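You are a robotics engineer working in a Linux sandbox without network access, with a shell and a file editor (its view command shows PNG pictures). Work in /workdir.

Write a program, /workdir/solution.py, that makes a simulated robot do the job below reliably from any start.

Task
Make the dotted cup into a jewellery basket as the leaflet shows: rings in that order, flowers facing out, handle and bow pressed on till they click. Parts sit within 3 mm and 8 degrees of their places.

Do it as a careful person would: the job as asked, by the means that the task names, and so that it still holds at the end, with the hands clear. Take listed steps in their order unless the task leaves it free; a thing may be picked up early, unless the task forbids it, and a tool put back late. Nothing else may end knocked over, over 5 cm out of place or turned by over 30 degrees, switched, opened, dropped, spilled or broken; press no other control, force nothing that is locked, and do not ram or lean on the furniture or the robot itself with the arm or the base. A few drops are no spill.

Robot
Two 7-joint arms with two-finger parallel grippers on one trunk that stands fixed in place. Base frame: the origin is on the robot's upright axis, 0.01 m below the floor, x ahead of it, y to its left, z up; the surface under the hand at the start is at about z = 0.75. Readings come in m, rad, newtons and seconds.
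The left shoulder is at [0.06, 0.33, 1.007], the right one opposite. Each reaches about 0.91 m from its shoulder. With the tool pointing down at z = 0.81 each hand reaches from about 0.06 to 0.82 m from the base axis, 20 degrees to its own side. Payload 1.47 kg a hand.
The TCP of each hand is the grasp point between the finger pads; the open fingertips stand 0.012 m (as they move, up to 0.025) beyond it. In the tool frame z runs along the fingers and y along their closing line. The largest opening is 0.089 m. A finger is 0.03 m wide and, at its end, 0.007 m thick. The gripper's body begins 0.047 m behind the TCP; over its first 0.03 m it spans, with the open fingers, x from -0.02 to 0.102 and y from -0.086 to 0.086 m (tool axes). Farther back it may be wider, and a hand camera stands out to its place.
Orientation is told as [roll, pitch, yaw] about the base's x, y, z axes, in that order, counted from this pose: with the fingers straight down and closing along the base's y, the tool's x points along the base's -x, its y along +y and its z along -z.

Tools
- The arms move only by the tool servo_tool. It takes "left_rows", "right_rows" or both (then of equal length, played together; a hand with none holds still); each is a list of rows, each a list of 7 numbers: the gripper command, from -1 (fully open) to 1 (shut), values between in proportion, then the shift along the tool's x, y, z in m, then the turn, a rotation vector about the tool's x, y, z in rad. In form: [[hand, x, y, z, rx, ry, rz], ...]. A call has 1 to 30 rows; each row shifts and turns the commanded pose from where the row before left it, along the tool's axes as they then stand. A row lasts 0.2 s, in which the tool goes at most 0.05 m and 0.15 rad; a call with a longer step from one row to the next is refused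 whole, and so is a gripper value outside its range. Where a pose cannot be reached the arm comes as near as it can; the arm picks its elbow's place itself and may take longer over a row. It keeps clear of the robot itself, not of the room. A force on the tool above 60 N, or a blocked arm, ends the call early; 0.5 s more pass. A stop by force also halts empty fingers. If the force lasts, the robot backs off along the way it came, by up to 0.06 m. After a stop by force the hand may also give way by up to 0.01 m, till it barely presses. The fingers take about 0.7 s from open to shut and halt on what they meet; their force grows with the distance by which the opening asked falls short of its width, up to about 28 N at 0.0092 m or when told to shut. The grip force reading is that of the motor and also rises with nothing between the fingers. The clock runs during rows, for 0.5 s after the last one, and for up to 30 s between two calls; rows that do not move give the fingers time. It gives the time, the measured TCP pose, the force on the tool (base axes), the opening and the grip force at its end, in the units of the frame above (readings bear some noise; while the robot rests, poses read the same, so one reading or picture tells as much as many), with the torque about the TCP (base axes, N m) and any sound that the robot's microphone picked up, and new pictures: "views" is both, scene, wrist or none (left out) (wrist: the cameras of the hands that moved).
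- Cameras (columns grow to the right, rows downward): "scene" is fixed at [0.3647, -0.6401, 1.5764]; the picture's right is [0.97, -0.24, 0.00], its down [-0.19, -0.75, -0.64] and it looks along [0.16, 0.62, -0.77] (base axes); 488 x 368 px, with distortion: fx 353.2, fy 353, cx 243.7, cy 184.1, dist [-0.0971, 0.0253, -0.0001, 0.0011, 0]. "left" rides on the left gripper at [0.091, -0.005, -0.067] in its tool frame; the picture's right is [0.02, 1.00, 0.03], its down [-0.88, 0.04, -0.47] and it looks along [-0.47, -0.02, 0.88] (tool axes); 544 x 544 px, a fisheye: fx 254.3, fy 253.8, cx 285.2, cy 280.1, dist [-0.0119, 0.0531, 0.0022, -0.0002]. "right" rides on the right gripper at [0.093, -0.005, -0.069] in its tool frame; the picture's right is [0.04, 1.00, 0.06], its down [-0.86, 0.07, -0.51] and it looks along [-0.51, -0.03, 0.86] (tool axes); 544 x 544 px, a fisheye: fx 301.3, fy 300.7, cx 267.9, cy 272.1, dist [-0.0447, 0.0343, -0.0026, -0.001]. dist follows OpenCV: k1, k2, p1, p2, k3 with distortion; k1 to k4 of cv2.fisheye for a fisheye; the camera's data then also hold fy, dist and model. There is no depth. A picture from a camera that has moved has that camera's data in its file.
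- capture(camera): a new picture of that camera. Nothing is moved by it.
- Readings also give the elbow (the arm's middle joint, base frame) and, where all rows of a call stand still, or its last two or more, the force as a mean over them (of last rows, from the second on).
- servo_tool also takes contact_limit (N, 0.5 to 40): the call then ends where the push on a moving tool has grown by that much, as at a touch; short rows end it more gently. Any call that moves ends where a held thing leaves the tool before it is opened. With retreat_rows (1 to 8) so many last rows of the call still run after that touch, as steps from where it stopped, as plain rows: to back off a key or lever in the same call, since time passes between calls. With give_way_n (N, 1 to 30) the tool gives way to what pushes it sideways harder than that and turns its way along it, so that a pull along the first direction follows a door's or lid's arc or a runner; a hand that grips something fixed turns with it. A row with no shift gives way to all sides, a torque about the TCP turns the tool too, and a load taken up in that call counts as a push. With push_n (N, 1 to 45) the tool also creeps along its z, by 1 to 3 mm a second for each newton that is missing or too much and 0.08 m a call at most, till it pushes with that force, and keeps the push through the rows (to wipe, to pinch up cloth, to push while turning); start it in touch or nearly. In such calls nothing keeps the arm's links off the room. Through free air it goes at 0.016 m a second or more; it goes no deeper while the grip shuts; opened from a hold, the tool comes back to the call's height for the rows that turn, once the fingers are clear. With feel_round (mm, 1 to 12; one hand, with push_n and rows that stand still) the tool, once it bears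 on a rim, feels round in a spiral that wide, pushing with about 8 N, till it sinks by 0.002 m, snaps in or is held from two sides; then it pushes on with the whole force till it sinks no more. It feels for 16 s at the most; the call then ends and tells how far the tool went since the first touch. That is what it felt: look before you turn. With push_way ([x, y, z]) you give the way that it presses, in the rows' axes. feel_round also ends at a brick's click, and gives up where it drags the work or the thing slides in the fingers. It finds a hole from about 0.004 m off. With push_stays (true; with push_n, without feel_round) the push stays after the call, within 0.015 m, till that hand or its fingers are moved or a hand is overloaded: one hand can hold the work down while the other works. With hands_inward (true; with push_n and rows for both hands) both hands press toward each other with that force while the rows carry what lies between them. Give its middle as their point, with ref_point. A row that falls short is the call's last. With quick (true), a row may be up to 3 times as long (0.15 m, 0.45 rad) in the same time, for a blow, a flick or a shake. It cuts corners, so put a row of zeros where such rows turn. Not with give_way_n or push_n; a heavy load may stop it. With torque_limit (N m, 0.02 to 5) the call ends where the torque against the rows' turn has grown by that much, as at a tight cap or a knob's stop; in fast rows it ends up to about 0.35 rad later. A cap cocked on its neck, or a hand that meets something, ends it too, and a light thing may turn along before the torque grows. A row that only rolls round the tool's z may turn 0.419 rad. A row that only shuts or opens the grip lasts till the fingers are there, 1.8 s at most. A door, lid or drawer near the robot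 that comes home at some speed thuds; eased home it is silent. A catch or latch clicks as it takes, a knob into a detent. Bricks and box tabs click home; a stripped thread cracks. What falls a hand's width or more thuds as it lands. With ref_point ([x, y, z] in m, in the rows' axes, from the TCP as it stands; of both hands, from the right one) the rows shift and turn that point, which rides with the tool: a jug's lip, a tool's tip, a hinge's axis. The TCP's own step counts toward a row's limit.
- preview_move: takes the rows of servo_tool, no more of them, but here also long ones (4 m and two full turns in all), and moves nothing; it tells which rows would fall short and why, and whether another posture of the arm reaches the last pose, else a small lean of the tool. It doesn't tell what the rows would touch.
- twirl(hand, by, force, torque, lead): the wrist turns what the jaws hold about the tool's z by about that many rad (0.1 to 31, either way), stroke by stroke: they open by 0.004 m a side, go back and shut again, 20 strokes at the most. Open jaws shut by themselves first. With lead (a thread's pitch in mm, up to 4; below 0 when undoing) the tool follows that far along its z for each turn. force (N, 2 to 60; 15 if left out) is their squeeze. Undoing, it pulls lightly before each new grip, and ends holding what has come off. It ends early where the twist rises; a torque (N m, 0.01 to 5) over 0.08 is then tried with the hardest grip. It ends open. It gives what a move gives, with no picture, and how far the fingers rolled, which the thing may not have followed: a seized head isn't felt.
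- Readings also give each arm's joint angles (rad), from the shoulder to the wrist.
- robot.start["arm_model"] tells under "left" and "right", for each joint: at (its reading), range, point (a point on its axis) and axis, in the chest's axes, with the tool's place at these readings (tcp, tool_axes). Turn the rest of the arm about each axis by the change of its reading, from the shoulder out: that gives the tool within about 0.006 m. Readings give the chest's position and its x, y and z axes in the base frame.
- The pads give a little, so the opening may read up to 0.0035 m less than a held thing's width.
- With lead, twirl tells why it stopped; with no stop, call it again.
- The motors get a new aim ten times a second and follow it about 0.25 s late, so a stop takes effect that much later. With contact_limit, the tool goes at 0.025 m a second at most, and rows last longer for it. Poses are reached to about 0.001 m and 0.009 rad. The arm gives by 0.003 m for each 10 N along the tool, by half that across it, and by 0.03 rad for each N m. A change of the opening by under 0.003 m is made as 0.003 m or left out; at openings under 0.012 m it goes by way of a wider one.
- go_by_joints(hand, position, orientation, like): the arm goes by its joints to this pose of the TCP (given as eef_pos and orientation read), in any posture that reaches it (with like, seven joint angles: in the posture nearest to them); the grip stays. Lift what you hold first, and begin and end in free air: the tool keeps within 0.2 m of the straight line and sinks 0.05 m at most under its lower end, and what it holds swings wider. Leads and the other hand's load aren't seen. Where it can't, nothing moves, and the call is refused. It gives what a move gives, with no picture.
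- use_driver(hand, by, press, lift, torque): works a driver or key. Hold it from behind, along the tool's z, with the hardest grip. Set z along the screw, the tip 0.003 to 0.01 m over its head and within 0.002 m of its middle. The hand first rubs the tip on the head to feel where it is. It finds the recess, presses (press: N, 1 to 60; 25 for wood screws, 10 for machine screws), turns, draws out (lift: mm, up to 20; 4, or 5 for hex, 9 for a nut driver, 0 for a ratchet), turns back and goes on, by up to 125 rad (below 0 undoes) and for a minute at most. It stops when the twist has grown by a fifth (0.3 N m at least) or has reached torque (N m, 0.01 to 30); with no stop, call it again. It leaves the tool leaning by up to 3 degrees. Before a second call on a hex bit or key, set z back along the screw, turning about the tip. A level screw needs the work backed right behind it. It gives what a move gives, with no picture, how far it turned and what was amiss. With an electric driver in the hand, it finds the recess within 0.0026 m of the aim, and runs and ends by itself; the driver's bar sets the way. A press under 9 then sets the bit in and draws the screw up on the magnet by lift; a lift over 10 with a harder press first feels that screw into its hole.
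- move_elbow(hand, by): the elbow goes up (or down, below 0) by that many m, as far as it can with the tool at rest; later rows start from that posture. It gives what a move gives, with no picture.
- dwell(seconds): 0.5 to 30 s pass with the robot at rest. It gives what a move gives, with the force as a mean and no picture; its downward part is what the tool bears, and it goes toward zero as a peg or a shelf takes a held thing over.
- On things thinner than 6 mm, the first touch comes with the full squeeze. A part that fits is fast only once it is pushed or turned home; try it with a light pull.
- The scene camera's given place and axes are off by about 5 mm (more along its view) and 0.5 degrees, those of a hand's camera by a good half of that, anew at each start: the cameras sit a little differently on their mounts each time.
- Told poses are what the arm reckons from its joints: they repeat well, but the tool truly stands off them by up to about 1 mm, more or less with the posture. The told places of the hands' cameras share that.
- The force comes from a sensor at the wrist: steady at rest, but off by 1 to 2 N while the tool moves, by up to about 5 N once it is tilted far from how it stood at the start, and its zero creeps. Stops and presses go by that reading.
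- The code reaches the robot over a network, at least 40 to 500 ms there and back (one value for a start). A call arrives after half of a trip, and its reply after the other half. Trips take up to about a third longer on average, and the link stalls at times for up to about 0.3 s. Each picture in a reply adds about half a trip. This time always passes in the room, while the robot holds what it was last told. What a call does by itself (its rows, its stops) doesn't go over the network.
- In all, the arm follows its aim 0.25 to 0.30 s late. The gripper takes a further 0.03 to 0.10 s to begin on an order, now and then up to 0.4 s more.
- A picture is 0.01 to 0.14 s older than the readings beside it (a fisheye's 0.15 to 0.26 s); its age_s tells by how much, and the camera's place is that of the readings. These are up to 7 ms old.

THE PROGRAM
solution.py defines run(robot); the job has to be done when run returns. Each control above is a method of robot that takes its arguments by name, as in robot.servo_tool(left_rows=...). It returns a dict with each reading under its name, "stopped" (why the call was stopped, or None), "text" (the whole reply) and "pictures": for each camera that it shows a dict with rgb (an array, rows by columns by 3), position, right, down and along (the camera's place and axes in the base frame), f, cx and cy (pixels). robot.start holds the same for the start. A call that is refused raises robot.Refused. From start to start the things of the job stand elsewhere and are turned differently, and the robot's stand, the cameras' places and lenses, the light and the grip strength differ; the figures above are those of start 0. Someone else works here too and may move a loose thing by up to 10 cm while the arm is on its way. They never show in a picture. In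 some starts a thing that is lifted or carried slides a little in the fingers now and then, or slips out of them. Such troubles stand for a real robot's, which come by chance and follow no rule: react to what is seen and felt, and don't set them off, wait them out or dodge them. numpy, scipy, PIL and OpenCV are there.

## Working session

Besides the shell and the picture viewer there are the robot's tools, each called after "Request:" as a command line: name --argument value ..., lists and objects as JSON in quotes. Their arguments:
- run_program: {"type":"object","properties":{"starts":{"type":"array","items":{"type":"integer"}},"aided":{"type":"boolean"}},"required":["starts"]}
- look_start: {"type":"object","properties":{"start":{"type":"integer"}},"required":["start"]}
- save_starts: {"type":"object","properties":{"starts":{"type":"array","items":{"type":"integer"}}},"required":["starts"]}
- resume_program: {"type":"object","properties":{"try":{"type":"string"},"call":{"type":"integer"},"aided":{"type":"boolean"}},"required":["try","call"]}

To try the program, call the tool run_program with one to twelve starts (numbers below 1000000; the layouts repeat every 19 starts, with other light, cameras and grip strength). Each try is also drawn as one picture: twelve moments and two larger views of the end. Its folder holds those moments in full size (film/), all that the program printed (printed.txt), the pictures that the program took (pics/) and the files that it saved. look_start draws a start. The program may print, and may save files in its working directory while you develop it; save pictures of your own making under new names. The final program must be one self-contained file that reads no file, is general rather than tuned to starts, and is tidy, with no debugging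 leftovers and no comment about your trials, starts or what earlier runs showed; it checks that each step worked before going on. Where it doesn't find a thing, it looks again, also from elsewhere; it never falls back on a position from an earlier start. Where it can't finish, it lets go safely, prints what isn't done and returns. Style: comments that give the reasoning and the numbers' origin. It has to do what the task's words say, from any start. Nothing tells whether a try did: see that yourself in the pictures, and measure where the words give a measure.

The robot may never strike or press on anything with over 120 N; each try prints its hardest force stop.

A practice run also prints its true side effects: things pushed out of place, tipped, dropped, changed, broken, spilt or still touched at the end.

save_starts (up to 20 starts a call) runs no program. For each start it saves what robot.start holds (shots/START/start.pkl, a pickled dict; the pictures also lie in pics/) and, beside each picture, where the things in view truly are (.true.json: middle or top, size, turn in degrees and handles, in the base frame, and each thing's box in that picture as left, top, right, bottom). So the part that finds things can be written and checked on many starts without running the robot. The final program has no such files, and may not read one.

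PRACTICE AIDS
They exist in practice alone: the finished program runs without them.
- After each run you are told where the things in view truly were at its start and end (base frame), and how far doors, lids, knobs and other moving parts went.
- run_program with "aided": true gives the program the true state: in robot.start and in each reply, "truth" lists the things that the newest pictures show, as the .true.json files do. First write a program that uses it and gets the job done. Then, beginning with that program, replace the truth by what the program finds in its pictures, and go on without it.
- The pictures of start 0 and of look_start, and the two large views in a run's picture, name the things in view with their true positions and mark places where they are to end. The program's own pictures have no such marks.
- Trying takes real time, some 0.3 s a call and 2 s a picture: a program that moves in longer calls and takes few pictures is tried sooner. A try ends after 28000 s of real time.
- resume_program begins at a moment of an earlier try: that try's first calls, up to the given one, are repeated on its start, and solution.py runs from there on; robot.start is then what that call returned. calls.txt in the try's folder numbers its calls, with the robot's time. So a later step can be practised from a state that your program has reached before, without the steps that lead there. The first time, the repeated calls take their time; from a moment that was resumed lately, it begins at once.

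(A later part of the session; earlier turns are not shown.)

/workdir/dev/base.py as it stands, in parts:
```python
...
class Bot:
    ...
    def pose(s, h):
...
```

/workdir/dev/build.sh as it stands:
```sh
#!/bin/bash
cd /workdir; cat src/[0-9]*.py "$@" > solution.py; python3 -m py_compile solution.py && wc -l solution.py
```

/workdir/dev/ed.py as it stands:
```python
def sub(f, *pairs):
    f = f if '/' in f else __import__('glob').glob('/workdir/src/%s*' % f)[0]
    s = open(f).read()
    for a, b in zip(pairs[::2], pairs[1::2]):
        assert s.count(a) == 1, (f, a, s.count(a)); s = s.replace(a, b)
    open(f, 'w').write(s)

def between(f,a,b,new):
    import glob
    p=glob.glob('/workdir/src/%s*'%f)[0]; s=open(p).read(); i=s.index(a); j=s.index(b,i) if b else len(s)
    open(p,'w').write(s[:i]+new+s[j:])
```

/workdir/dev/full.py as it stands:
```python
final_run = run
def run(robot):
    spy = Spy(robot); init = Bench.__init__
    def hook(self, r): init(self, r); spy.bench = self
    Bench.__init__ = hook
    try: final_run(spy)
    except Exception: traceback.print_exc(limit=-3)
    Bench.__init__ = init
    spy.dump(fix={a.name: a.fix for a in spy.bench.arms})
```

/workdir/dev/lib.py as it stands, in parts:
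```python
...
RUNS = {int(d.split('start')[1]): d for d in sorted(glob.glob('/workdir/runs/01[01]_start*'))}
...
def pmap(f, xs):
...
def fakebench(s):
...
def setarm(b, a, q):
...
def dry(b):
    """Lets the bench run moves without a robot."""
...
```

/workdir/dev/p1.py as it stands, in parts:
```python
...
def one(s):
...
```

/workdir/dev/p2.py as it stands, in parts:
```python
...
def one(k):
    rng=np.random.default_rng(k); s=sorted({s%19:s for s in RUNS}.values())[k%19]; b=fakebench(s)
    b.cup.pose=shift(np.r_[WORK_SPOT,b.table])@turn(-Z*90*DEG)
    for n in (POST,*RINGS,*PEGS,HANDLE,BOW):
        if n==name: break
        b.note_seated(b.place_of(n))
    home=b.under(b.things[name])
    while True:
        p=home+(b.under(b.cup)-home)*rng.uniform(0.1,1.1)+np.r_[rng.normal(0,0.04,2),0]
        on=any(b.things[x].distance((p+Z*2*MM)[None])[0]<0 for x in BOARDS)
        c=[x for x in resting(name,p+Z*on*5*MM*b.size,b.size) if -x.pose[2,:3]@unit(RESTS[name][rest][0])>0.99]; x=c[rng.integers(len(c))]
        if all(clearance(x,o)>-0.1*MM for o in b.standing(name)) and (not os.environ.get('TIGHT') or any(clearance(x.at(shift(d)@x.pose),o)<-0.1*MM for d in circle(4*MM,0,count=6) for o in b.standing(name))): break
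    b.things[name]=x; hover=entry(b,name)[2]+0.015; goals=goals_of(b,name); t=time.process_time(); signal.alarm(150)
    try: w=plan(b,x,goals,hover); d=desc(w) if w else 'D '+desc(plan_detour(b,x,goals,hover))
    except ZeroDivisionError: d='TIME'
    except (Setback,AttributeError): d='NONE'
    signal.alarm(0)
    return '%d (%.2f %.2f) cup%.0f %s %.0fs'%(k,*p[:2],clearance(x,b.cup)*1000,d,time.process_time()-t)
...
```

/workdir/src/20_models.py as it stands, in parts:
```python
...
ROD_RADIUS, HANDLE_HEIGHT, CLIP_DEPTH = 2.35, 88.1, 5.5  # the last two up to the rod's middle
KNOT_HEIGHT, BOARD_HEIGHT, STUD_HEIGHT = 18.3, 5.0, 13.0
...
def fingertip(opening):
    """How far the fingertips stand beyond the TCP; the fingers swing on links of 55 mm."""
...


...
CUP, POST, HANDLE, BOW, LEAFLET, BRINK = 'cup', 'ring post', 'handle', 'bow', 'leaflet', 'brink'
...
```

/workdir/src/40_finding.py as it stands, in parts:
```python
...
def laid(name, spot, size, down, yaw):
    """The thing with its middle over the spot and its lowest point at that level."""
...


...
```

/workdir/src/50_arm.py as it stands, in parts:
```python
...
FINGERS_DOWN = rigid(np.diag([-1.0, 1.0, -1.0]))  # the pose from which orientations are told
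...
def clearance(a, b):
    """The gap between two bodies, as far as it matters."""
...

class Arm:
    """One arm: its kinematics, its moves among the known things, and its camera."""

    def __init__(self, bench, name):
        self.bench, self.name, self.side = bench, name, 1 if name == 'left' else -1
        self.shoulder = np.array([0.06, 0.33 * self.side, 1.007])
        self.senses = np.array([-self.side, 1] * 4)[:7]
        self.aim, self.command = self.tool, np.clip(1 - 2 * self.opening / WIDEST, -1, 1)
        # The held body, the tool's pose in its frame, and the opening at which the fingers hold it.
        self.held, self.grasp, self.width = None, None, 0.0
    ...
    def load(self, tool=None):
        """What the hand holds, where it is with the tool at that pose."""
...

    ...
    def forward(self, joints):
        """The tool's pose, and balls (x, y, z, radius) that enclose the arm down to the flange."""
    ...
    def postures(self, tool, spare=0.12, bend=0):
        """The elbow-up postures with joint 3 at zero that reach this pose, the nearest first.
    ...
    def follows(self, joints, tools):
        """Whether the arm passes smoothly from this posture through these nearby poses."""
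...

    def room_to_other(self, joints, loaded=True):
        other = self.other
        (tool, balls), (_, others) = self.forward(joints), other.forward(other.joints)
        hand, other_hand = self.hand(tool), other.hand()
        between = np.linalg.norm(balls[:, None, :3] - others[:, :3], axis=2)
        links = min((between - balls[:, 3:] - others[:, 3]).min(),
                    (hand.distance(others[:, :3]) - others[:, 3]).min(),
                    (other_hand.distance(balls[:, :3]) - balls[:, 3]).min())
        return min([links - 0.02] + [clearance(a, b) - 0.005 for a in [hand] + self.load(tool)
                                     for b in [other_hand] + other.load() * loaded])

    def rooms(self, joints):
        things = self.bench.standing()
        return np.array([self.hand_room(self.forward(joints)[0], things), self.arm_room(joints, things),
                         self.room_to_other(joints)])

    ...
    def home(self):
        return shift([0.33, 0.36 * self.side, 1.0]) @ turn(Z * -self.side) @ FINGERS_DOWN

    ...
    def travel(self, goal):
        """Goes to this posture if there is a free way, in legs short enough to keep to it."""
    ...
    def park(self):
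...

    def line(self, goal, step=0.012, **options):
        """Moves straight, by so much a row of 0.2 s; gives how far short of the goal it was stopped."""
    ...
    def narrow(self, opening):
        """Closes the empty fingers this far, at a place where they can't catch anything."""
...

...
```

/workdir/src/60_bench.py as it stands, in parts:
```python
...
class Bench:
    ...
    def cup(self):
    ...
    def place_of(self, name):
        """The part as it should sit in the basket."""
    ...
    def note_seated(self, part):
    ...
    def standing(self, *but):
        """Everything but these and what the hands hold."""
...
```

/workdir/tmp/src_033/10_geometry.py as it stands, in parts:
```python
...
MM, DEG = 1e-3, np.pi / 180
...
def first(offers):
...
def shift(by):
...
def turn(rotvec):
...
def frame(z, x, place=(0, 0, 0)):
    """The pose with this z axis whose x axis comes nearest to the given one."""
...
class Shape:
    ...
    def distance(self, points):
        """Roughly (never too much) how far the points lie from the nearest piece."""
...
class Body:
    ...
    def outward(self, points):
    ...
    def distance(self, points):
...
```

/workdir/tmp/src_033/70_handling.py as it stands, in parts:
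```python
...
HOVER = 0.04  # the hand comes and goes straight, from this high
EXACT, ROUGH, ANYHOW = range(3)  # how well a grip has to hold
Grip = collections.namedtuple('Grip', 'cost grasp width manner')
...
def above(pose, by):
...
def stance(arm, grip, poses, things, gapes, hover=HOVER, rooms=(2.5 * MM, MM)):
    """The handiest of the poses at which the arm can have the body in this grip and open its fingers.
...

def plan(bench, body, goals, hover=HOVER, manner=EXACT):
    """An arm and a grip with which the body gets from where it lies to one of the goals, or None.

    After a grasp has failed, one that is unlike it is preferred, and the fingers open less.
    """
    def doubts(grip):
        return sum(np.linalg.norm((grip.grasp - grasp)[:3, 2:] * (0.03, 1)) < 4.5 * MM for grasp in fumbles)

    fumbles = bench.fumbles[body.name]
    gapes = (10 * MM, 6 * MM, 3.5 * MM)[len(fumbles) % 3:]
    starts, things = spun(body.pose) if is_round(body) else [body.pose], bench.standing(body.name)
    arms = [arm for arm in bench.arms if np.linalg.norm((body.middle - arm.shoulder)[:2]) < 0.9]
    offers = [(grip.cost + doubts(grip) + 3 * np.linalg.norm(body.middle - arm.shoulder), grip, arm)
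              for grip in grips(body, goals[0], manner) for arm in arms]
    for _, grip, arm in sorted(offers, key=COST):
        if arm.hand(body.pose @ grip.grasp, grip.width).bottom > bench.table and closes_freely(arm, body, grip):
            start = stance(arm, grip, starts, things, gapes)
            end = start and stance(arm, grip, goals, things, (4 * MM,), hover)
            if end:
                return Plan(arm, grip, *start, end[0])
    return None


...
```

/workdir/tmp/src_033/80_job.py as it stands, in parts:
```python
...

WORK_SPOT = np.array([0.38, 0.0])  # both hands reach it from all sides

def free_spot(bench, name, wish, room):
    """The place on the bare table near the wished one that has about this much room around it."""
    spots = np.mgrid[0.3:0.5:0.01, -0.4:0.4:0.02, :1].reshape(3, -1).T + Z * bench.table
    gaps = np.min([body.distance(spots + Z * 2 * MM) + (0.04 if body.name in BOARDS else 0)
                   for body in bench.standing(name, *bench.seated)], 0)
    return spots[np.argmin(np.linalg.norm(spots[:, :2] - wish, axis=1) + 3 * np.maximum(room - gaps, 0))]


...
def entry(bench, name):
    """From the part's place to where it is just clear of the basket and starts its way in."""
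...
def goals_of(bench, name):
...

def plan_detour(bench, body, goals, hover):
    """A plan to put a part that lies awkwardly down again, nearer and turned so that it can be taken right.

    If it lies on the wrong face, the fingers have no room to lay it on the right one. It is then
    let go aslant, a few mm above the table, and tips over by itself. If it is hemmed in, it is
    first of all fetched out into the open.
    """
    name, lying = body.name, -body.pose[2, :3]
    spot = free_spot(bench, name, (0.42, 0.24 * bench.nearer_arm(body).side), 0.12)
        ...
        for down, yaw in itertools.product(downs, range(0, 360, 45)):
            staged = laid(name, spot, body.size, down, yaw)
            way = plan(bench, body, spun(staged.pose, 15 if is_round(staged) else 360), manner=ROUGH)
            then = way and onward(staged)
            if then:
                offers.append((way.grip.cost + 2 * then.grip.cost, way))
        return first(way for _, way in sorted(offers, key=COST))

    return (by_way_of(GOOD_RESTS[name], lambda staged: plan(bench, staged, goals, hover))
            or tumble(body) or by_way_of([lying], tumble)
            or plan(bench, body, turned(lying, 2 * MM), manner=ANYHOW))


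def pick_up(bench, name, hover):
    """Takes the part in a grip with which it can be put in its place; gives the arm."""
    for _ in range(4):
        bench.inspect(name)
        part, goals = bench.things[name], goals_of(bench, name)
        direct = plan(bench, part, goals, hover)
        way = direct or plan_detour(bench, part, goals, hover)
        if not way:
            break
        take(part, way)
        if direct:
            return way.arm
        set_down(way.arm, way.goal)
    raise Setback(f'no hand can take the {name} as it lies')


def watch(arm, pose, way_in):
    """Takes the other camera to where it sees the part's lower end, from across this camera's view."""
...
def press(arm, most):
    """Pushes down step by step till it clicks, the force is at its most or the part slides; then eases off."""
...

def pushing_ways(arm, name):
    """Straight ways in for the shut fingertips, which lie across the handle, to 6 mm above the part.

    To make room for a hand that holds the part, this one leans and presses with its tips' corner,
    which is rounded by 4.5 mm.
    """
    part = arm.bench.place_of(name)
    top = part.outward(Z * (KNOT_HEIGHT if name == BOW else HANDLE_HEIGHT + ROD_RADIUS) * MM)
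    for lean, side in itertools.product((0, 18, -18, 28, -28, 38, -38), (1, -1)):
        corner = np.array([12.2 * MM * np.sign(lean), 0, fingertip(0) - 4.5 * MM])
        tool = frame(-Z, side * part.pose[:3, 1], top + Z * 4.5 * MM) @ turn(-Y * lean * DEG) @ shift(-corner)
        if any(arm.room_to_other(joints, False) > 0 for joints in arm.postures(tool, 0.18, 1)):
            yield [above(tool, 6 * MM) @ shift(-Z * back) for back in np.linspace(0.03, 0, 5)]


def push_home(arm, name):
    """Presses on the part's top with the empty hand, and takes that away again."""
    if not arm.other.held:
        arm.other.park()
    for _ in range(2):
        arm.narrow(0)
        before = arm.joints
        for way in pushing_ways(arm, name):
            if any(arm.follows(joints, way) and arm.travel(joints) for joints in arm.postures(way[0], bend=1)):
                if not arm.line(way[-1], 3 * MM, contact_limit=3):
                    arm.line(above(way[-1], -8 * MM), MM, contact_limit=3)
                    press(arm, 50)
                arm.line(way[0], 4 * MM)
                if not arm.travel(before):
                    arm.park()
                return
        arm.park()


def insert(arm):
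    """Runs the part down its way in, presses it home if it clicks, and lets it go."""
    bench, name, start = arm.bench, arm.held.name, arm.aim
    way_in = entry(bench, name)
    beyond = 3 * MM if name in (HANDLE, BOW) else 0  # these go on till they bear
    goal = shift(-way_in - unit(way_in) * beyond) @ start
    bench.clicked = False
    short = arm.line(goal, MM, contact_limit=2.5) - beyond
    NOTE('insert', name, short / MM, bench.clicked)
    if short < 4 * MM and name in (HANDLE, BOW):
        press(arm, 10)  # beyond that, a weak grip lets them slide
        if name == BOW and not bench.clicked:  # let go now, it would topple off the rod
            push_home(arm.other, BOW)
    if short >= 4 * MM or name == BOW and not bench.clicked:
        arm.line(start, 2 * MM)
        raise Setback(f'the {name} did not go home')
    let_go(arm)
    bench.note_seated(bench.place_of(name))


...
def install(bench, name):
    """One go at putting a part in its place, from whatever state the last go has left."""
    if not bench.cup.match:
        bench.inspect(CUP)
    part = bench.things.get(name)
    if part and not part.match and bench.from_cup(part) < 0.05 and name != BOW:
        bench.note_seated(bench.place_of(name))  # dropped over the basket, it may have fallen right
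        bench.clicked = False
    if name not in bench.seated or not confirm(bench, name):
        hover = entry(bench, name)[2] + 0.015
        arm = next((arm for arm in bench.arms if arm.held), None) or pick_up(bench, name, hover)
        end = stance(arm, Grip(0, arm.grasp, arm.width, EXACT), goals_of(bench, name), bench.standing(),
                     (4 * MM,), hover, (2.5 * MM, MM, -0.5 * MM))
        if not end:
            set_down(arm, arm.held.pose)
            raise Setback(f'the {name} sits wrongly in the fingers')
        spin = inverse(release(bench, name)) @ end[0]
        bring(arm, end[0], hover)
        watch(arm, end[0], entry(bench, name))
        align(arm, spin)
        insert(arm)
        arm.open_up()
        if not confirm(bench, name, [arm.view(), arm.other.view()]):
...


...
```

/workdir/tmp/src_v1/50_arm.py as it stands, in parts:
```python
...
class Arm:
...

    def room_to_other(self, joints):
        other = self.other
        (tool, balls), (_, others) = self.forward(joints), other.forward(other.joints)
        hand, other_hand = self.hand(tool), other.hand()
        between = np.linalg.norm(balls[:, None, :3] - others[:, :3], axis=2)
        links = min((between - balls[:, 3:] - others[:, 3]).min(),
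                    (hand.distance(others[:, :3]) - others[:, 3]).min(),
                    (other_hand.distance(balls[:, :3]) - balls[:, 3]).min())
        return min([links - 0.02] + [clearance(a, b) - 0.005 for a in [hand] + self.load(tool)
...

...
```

View /workdir/tmp/a.png

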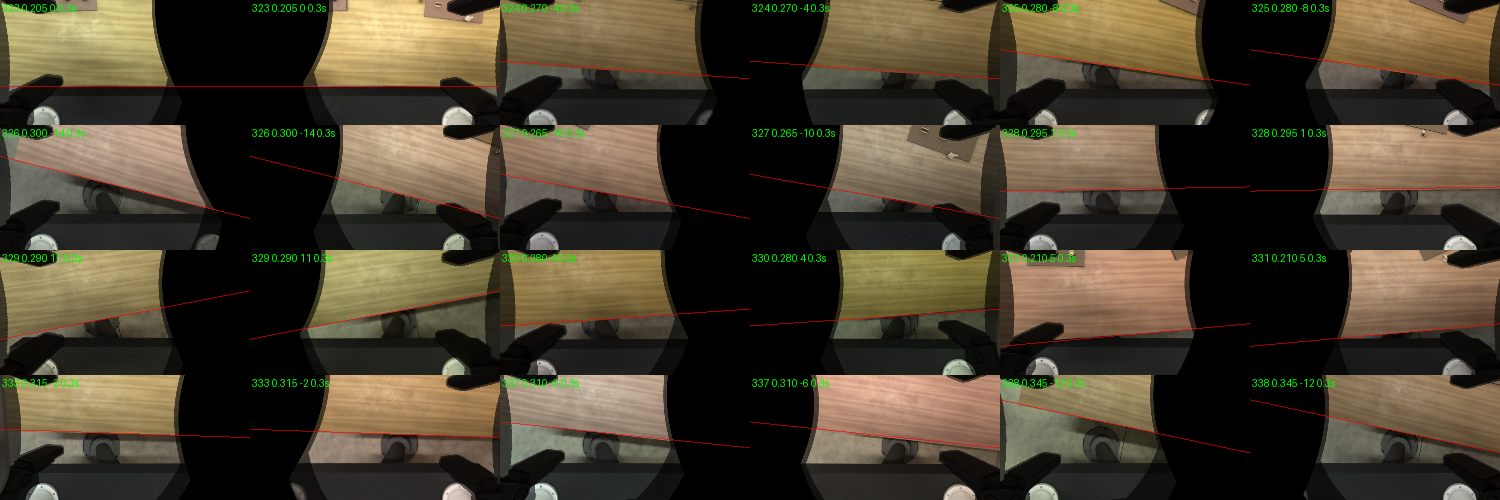

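```bash
cd /workdir && cat > tmp/e.py <<'E'
exec(open('dev/ed.py').read())
sub('50', '''class Arm:
''', '''def link_gap(hand, balls, other_hand, others):
    """How near the links of either arm, given as balls, come to the other arm or its hand."""
    between = np.linalg.norm(balls[:, None, :3] - others[:, :3], axis=2)
    return min((between - balls[:, 3:] - others[:, 3]).min(),
               (hand.distance(others[:, :3]) - others[:, 3]).min(),
               (other_hand.distance(balls[:, :3]) - balls[:, 3]).min())


class Arm:
''', '''        return shift([0.33, 0.36 * self.side, 1.0]) @ turn(Z * -self.side) @ FINGERS_DOWN''',
'''        """Out of the other arm's way; with something in the hand, still over the table."""
        place = (0.53, 0.3 * self.side, 0.98) if self.held else (0.33, 0.36 * self.side, 1.0)
        return shift(place) @ turn(Z * -self.side) @ FINGERS_DOWN''')
between('50', '    def room_to_other(self, joints, loaded=True):', '    def rooms(self, joints):', '''    def room_to_other(self, joints):
        other, (tool, balls) = self.other, self.forward(joints)
        hand, other_hand = self.hand(tool), other.hand()
        links = link_gap(hand, balls, other_hand, other.forward(other.joints)[1])
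        return min([links - 0.02] + [clearance(a, b) - 5 * MM for a in [hand] + self.load(tool)
                                     for b in [other_hand] + other.load()])

''')
sub('70', '''def plan(bench, body, goals, hover=HOVER, manner=EXACT):
    """An arm and a grip with which the body gets from where it lies to one of the goals, or None.

    After a grasp has failed, one that is unlike it is preferred, and the fingers open less.
''', '''def plan(bench, body, goals, hover=HOVER, manner=EXACT, suits=None):
    """An arm and a grip with which the body gets from where it lies to one of the goals, or None.

    suits(arm, grip, goal) may rule goals out. After a grasp has failed, one that is unlike it is
    preferred, and the fingers open less.
''', '''            end = start and stance(arm, grip, goals, things, (4 * MM,), hover)
''', '''            ends = [goal for goal in goals if start and (not suits or suits(arm, grip, goal))]
            end = stance(arm, grip, ends, things, (4 * MM,), hover)
''')
sub('80', "WORK_SPOT = np.array([0.38, 0.0])  # both hands reach it from all sides", "WORK_SPOT = np.array([0.4, 0.0])  # both hands reach it from all sides",
'''    """The place on the bare table near the wished one that has about this much room around it."""
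    spots = np.mgrid[0.3:0.5:0.01,''', '''    """The place near the wished one that has about this much bare table around it."""
    spots = np.mgrid[0.3:0.6:0.01,''',
'''def plan_detour(bench, body, goals, hover):''', '''def hover_of(bench, name):
    return entry(bench, name)[2] + 0.015


def pushing_ways(arm, name, other_hand, other_joints, margin):
    """Straight ways in for the shut fingertips, which lie across the handle, to 6 mm above the part.

    To make room for a hand that holds the part, this one leans and presses with its tips' corner,
    which is rounded by 4.5 mm. margin is the share of the usual room between the arms that is asked.
    """
    part, others = arm.bench.place_of(name), arm.other.forward(other_joints)[1]
    top = part.outward(Z * (KNOT_HEIGHT if name == BOW else HANDLE_HEIGHT + ROD_RADIUS) * MM)
    for lean, side in itertools.product((0, 18, -18, 28, -28, 38, -38), (1, -1)):
        corner = np.array([12.2 * MM * np.sign(lean), 0, fingertip(0) - 4.5 * MM])
        tool = frame(-Z, side * part.pose[:3, 1], top + Z * 4.5 * MM) @ turn(-Y * lean * DEG) @ shift(-corner)
        hand = arm.hand(tool, 0)
        links = [link_gap(hand, arm.forward(q)[1], other_hand, others) for q in arm.postures(tool, 0.18, 1)]
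        if max(links, default=0) > margin * 0.02 and clearance(hand, other_hand) > margin * 5 * MM:
            yield [above(tool, 6 * MM) @ shift(-Z * back) for back in np.linspace(0.03, 0, 5)]


def lets_push(arm, grip, pose, margin=1):
    """Whether the other hand can press on the bow while this one holds it so."""
    hand = arm.hand(pose @ grip.grasp, grip.width)
    return all(first(pushing_ways(arm.other, BOW, hand, q, margin)) for q in arm.postures(hand.pose, 0.06, 1))


def plan_direct(bench, part):
    """A plan to take the part as it lies and put it in its place."""
    name = part.name
    return plan(bench, part, goals_of(bench, name), hover_of(bench, name), EXACT, name == BOW and lets_push)


def plan_detour(bench, body):''',
"lambda staged: plan(bench, staged, goals, hover))", "lambda staged: plan_direct(bench, staged))",
"def pick_up(bench, name, hover):", "def pick_up(bench, name):",
'''        part, goals = bench.things[name], goals_of(bench, name)
        direct = plan(bench, part, goals, hover)
        way = direct or plan_detour(bench, part, goals, hover)''', '''        part = bench.things[name]
        direct = plan_direct(bench, part)
        way = direct or plan_detour(bench, part)''',
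'''        hover = entry(bench, name)[2] + 0.015
        arm = next((arm for arm in bench.arms if arm.held), None) or pick_up(bench, name, hover)
        end = stance(arm, Grip(0, arm.grasp, arm.width, EXACT), goals_of(bench, name), bench.standing(),
                     (4 * MM,), hover, (2.5 * MM, MM, -0.5 * MM))
''', '''        arm = next((arm for arm in bench.arms if arm.held), None) or pick_up(bench, name)
        # The part sits a little otherwise in the fingers than was planned, so less room will do now.
        grip, hover = Grip(0, arm.grasp, arm.width, EXACT), hover_of(bench, name)
        goals = [goal for goal in goals_of(bench, name) if name != BOW or lets_push(arm, grip, goal, 0.65)]
        end = stance(arm, grip, goals, bench.standing(), (4 * MM,), hover, (2.5 * MM, MM, -0.5 * MM))
''')
s=open('src/80_job.py').read()
i=s.index('def pushing_ways(arm, name):'); j=s.index('def insert(arm):')
s=s[:i]+'''def push_home(arm, name):
    """Presses on the part's top with the empty hand, and takes that away again."""
    other = arm.other
    if not other.held:
        other.park()
    for margin in (1, 0.3):
        arm.narrow(0)
        before = arm.joints
        for way in pushing_ways(arm, name, other.hand(), other.joints, margin):
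            if any(arm.follows(joints, way) and arm.travel(joints) for joints in arm.postures(way[0], bend=1)):
                if not arm.line(way[-1], 3 * MM, contact_limit=3):
                    arm.line(above(way[-1], -8 * MM), MM, contact_limit=3)
                    press(arm, 50)
                arm.line(way[0], 4 * MM)
                if not arm.travel(before):
                    arm.park()
                return
        arm.park()


'''+s[j:]
open('src/80_job.py','w').write(s)
E
python3 tmp/e.py; grep -n "room_to_other" src/*.py; cat > dev/e4.py <<'E'
exec(open('/workdir/dev/lib.py').read())
import io
def one(a):
    x,y,yaw=a; out='%.2f %5.2f %3d'%a
    for side in (1,-1):
        b=fakebench(min(RUNS)); b.things={CUP:b.cup}; b.size=b.cup.size=1.0
        b.cup.pose=shift([x,y,b.table])@turn(Z*(yaw-90)*DEG)
        for n in (POST,*PEGS,HANDLE): b.note_seated(b.place_of(n))
        for a_ in b.arms: setarm(b,a_,a_.postures(a_.home,bend=1)[0]); a_.aim=a_.tool
        for byaw in (90,0,-90):
            body=b.things[BOW]=laid(BOW,np.array([0.5,0.25*side,b.table]),1,Y,byaw); t=time.process_time(); w=plan_direct(b,body)
            if w: break
        if not w: out+=' | none'; continue
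        arm=w.arm; T=w.goal@w.grip.grasp; del b.things[BOW]
        out+=' | %s %d %.1fs lean %.0f %s'%(arm.name[0],byaw,time.process_time()-t,np.arccos(-T[2,2])/DEG,'fn'[int(T[0,2]>0)])
        setarm(b,arm,min(arm.postures(T,0.06,1),key=arm.strain)); b.readings[arm.name+'_gripper_width']=w.grip.width; arm.held,arm.grasp,arm.width=body,w.grip.grasp,w.grip.width
        dry(b); got=[]; globals()['press']=lambda a,m: got.append(np.arccos(-a.tool[2,2])/DEG)
        with contextlib.redirect_stdout(io.StringIO()):
            try: watch(arm,w.goal,entry(b,BOW)); push_home(arm.other,BOW)
            except Setback as e: got.append(-1); out+=str(e)
        out+=' push %s'%np.round(got)
    print(out,flush=True)
pmap(one,list(itertools.product((0.36,0.40,0.43,0.46,0.49,0.52),(-0.06,0),(0,12))))
E
python3 dev/e4.py | sort
```

```text
src/50_arm.py:176:    def room_to_other(self, joints):
src/50_arm.py:186:                         self.room_to_other(joints)])
src/50_arm.py:263:        if any(self.room_to_other(q) > 0.015 and self.travel(q) for q in postures):
0.36  0.00   0 | l 90 0.0s lean 45 f push [18.] | r 90 0.0s lean 45 f push [18.]
0.36  0.00  12 | l 90 0.1s lean 45 f push [18.] | r 90 0.1s lean 45 f push [38.]
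0.36 -0.06   0 | l 90 0.1s lean 45 f push [18.] | r 90 0.1s lean 45 f push [38.]
0.36 -0.06  12 | l 90 0.1s lean 45 f push [18.] | r 90 0.0s lean 45 f push [38.]
0.40  0.00   0 | l 90 0.0s lean 45 f push [18.] | r 90 0.0s lean 45 f push [18.]
0.40  0.00  12 | l 90 0.0s lean 45 f push [18.] | r 0 0.2s lean 35 f push [28.]
0.40 -0.06   0 | l 90 0.0s lean 45 f push [18.] | r 90 0.0s lean 45 f push [18.]
0.40 -0.06  12 | l 90 0.0s lean 45 f push [18.] | r 90 0.0s lean 45 n push [18.]
0.43  0.00   0 | l 90 0.0s lean 45 f push [18.] | r 90 0.0s lean 45 f push [18.]
0.43  0.00  12 | l 90 0.0s lean 45 f push [18.] | r 90 0.0s lean 45 n push [18.]
0.43 -0.06   0 | l 90 0.0s lean 45 f push [18.] | r 90 0.0s lean 45 f push [28.]
0.43 -0.06  12 | l 90 0.0s lean 45 f push [18.] | r 90 0.0s lean 45 n push [18.]
0.46  0.00   0 | l 90 0.0s lean 45 f push [28.] | r 90 0.0s lean 45 f push [38.]
0.46  0.00  12 | l 90 0.0s lean 45 f push [18.] | r 90 0.0s lean 45 n push [18.]
0.46 -0.06   0 | l 90 0.0s lean 45 n push [18.] | r 90 0.0s lean 45 f push [28.]
0.46 -0.06  12 | l 90 0.0s lean 45 f push [18.] | r 90 0.0s lean 45 n push [18.]
0.49  0.00   0 | l 90 0.0s lean 45 n push [18.] | r 90 0.0s lean 45 n push [18.]
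0.49  0.00  12 | l 90 0.0s lean 45 f push [18.] | r 90 0.0s lean 45 n push [18.]
0.49 -0.06   0 | l 90 0.0s lean 45 n push [18.] | r 90 0.0s lean 45 f push [38.]
0.49 -0.06  12 | l 90 0.0s lean 45 n push [18.] | r 90 0.0s lean 45 n push [18.]
0.52  0.00   0 | l 90 0.0s lean 45 n push [18.] | r 90 0.0s lean 45 n push [18.]
0.52  0.00  12 | l 90 0.0s lean 45 n push [18.] | r 90 0.0s lean 45 n push [18.]
0.52 -0.06   0 | l 90 0.0s lean 45 n push [18.] | r 90 0.0s lean 45 n push [18.]
0.52 -0.06  12 | l 90 0.0s lean 45 n push [18.] | r 90 0.0s lean 45 n push [18.]
```

```bash
cd /workdir && sed -i 's/w=plan(b,b.things\[n\],goals,hover); d=desc(w) if w else .D .+desc(plan_detour(b,b.things\[n\],goals,hover))/w=plan(b,b.things[n],goals) if n==CUP else plan_direct(b,b.things[n]); w2=w or plan_detour(b,b.things[n]); d="NONE" if not w2 else desc(w) if w else "D "+desc(w2)/; s/np.r_\[WORK_SPOT,b.table\]/np.r_[float(os.environ.get("WX",0.4)),0,b.table]/' dev/p1.py; grep -n "plan" dev/p2.py; WX=0.49 timeout 550 python3 dev/p1.py
```

```text
1:# plans for dropped parts: p2.py name restindex count
19:    try: w=plan(b,x,goals,hover); d=desc(w) if w else 'D '+desc(plan_detour(b,x,goals,hover))
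 2 cup:r 0.0 5(0s) rin:l 0.1 14(0s) gol:l 0.0 22(0s) sil:l 0.0 22(0s) red:l 0.0 22(0s) blu:l 0.0 22(0s) whi:r 1.6 8(0s) yel:r 1.6 8(0s) han:r 0.0 5(0s) bow:r 2.9 46(0s) 
 1 cup:l 0.0 5(0s) rin:l 0.1 13(0s) gol:l 0.0 21(0s) sil:l 0.0 21(0s) red:l 0.0 21(0s) blu:l 0.0 21(0s) whi:r 0.3 7(0s) yel:r 1.9 7(0s) han:r 0.0 4(0s) bow:D r 0.5 43(2s) 
 4 cup:r 0.0 5(0s) rin:l 0.0 15(0s) gol:l 0.0 24(0s) sil:l 0.0 24(0s) red:l 0.0 24(0s) blu:l 0.0 24(0s) whi:r 1.4 8(0s) yel:r 1.4 8(0s) han:r 0.0 5(0s) bow:r 2.5 49(0s) 
 7 cup:l 0.0 5(0s) rin:l 0.0 14(0s) gol:l 0.0 22(0s) sil:l 0.0 22(0s) red:l 0.0 22(0s) blu:l 0.0 22(0s) whi:r 0.3 7(0s) yel:r 1.9 7(0s) han:r 0.0 5(0s) bow:D r 0.6 16(3s) 
 6 cup:l 0.0 5(0s) rin:l 0.0 13(0s) gol:l 0.0 21(0s) sil:l 0.0 21(0s) red:l 0.0 21(0s) blu:l 0.0 21(0s) whi:r 0.3 7(0s) yel:D r 0.4 30(3s) han:r 0.1 4(0s) bow:D r 0.4 43(2s) 
 9 cup:l 0.0 5(0s) rin:l 0.0 13(0s) gol:l 0.0 21(0s) sil:l 0.0 21(0s) red:l 0.0 21(0s) blu:l 0.0 21(0s) whi:r 1.9 7(0s) yel:r 1.9 7(0s) han:r 0.0 4(0s) bow:r 3.3 43(0s) 
10 cup:l 0.0 5(0s) rin:l 0.4 14(0s) gol:l 0.0 23(0s) sil:l 0.0 23(0s) red:l 0.0 23(0s) blu:l 0.0 23(0s) whi:r 1.7 8(0s) yel:r 2.6 8(1s) han:r 0.0 5(0s) bow:r 2.9 46(0s) 
 8 cup:l 0.0 5(0s) rin:l 0.0 13(0s) gol:l 0.0 21(0s) sil:l 0.0 21(0s) red:l 0.0 21(0s) blu:l 0.0 21(0s) whi:r 1.9 7(0s) yel:D r 0.6 7(4s) han:r 0.0 4(0s) bow:r 2.9 43(0s) 
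12 cup:r 0.0 5(0s) rin:l 0.1 14(0s) gol:l 0.0 22(0s) sil:l 0.0 22(0s) red:l 0.0 22(0s) blu:l 0.0 22(0s) whi:r 0.5 7(0s) yel:r 2.3 7(0s) han:r 0.0 5(0s) bow:r 2.9 44(0s) 
11 cup:r 0.0 5(0s) rin:l 0.0 14(0s) gol:l 0.0 22(0s) sil:l 0.0 22(0s) red:l 0.0 22(0s) blu:l 0.0 22(0s) whi:r 1.9 7(0s) yel:r 2.6 7(0s) han:r 0.0 5(0s) bow:D r 0.2 21(2s) 
13 cup:l 0.0 5(0s) rin:l 0.0 15(0s) gol:l 0.0 23(0s) sil:l 0.0 23(0s) red:l 0.0 23(0s) blu:l 0.0 23(0s) whi:r 0.3 8(0s) yel:D r 0.3 33(3s) han:r 0.0 5(0s) bow:r 2.9 48(0s) 
14 cup:r 0.1 5(0s) rin:l 0.0 13(0s) gol:l 0.0 21(0s) sil:l 0.0 21(0s) red:l 0.0 21(0s) blu:l 0.0 21(0s) whi:r 0.3 7(0s) yel:r 1.9 7(0s) han:r 0.0 4(0s) bow:D r 0.7 16(3s) 
15 cup:r 0.0 5(0s) rin:r 0.4 14(0s) gol:r 0.0 23(0s) sil:r 0.1 23(0s) red:l 0.0 23(0s) blu:l 0.1 23(0s) whi:r 1.6 8(0s) yel:r 1.0 8(0s) han:r 0.0 5(0s) bow:r 2.9 47(0s) 
17 cup:l 0.0 5(0s) rin:l 0.0 15(0s) gol:l 0.0 24(0s) sil:l 0.0 24(0s) red:l 0.0 24(0s) blu:l 0.0 24(0s) whi:r 1.6 8(0s) yel:r 1.6 8(0s) han:r 0.0 5(0s) bow:r 3.0 49(0s) 
18 cup:l 0.0 5(0s) rin:l 0.0 15(0s) gol:l 0.0 23(0s) sil:l 0.0 23(0s) red:l 0.0 23(0s) blu:l 0.0 23(0s) whi:r 1.6 8(0s) yel:r 2.6 8(0s) han:r 0.0 5(0s) bow:r 2.5 48(0s) 
16 cup:r 0.0 5(0s) rin:l 0.4 14(0s) gol:l 0.0 22(0s) sil:l 0.0 22(0s) red:l 0.0 22(0s) blu:l 0.0 22(0s) whi:r 1.6 7(0s) yel:D r 0.1 31(2s) han:r 0.0 5(0s) bow:D r 0.2 21(2s) 
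19 cup:l 0.0 5(0s) rin:l 0.0 13(0s) gol:l 0.0 22(0s) sil:l 0.0 22(0s) red:l 0.0 22(0s) blu:l 0.0 22(0s) whi:r 1.9 7(0s) yel:r 0.3 7(0s) han:r 0.0 5(0s) bow:D r 0.2 21(1s) 
24 cup:l 0.0 5(0s) rin:l 0.1 14(0s) gol:l 0.0 22(0s) sil:l 0.0 22(0s) red:l 0.0 22(0s) blu:l 0.0 22(0s) whi:r 0.3 8(0s) yel:D r 1.0 32(9s) han:r 0.0 5(0s) bow:r 2.9 46(0s) 
22 cup:r 0.0 5(0s) rin:r 0.4 15(0s) gol:l 0.1 24(0s) sil:l 0.0 24(0s) red:l 0.0 24(0s) blu:r 0.1 24(0s) whi:r 0.1 8(0s) yel:D r 0.7 9(4s) han:r 0.0 5(0s) bow:D r 1.4 23(10s) 
```

```bash
cd /workdir && sed -i 's/w=plan(b,x,goals,hover)/w=plan_direct(b,x)/; s/plan_detour(b,x,goals,hover)/plan_detour(b,x)/' dev/p2.py; dev/build.sh dev/spy.py dev/full.py; cat dev/chk.py
```

```text
2220 solution.py
# usage: chk.py RUN : end state relative to the cup (aided runs), mm and degrees off the seats
exec(open('/workdir/dev/lib.py').read())
for d in sorted(glob.glob('/workdir/runs/%03d_start*'%int(sys.argv[1]))):
    if not os.path.exists(d+'/log.pkl'): continue
    L=runlog(d); size=L['beliefs'][-1][3]['size']; last={}
    for e in L['log']:
        T=e['truth']; c=T.get('basket body')
        if not c: continue
        C=shift(np.r_[c['centre'][:2],c['foot_top_z'][0]])@turn(Z*c['yaw']*DEG)
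        for n,m in TRUE.items():
            t=T.get(m)
            if t and n!=CUP and (n not in last or last[n][0] is not t):
                p=carry(inverse(C),t['centre'])/MM
                if n in PEGS: p[1]-=np.sign(p[1])*40.5*size
                last[n]=(t,'%s %.1f'%(n[:4],np.hypot(*p[:2]))+(' %+.0f/%d'%(wrap((t['yaw']-c['yaw'])*DEG,np.pi)/DEG,t['tilt']) if n in (*PEGS,BOW,HANDLE) else ''))
    print(d.split('start')[1],' '.join(last[n][1] for n in (POST,*RINGS,*PEGS,HANDLE,BOW)))
```

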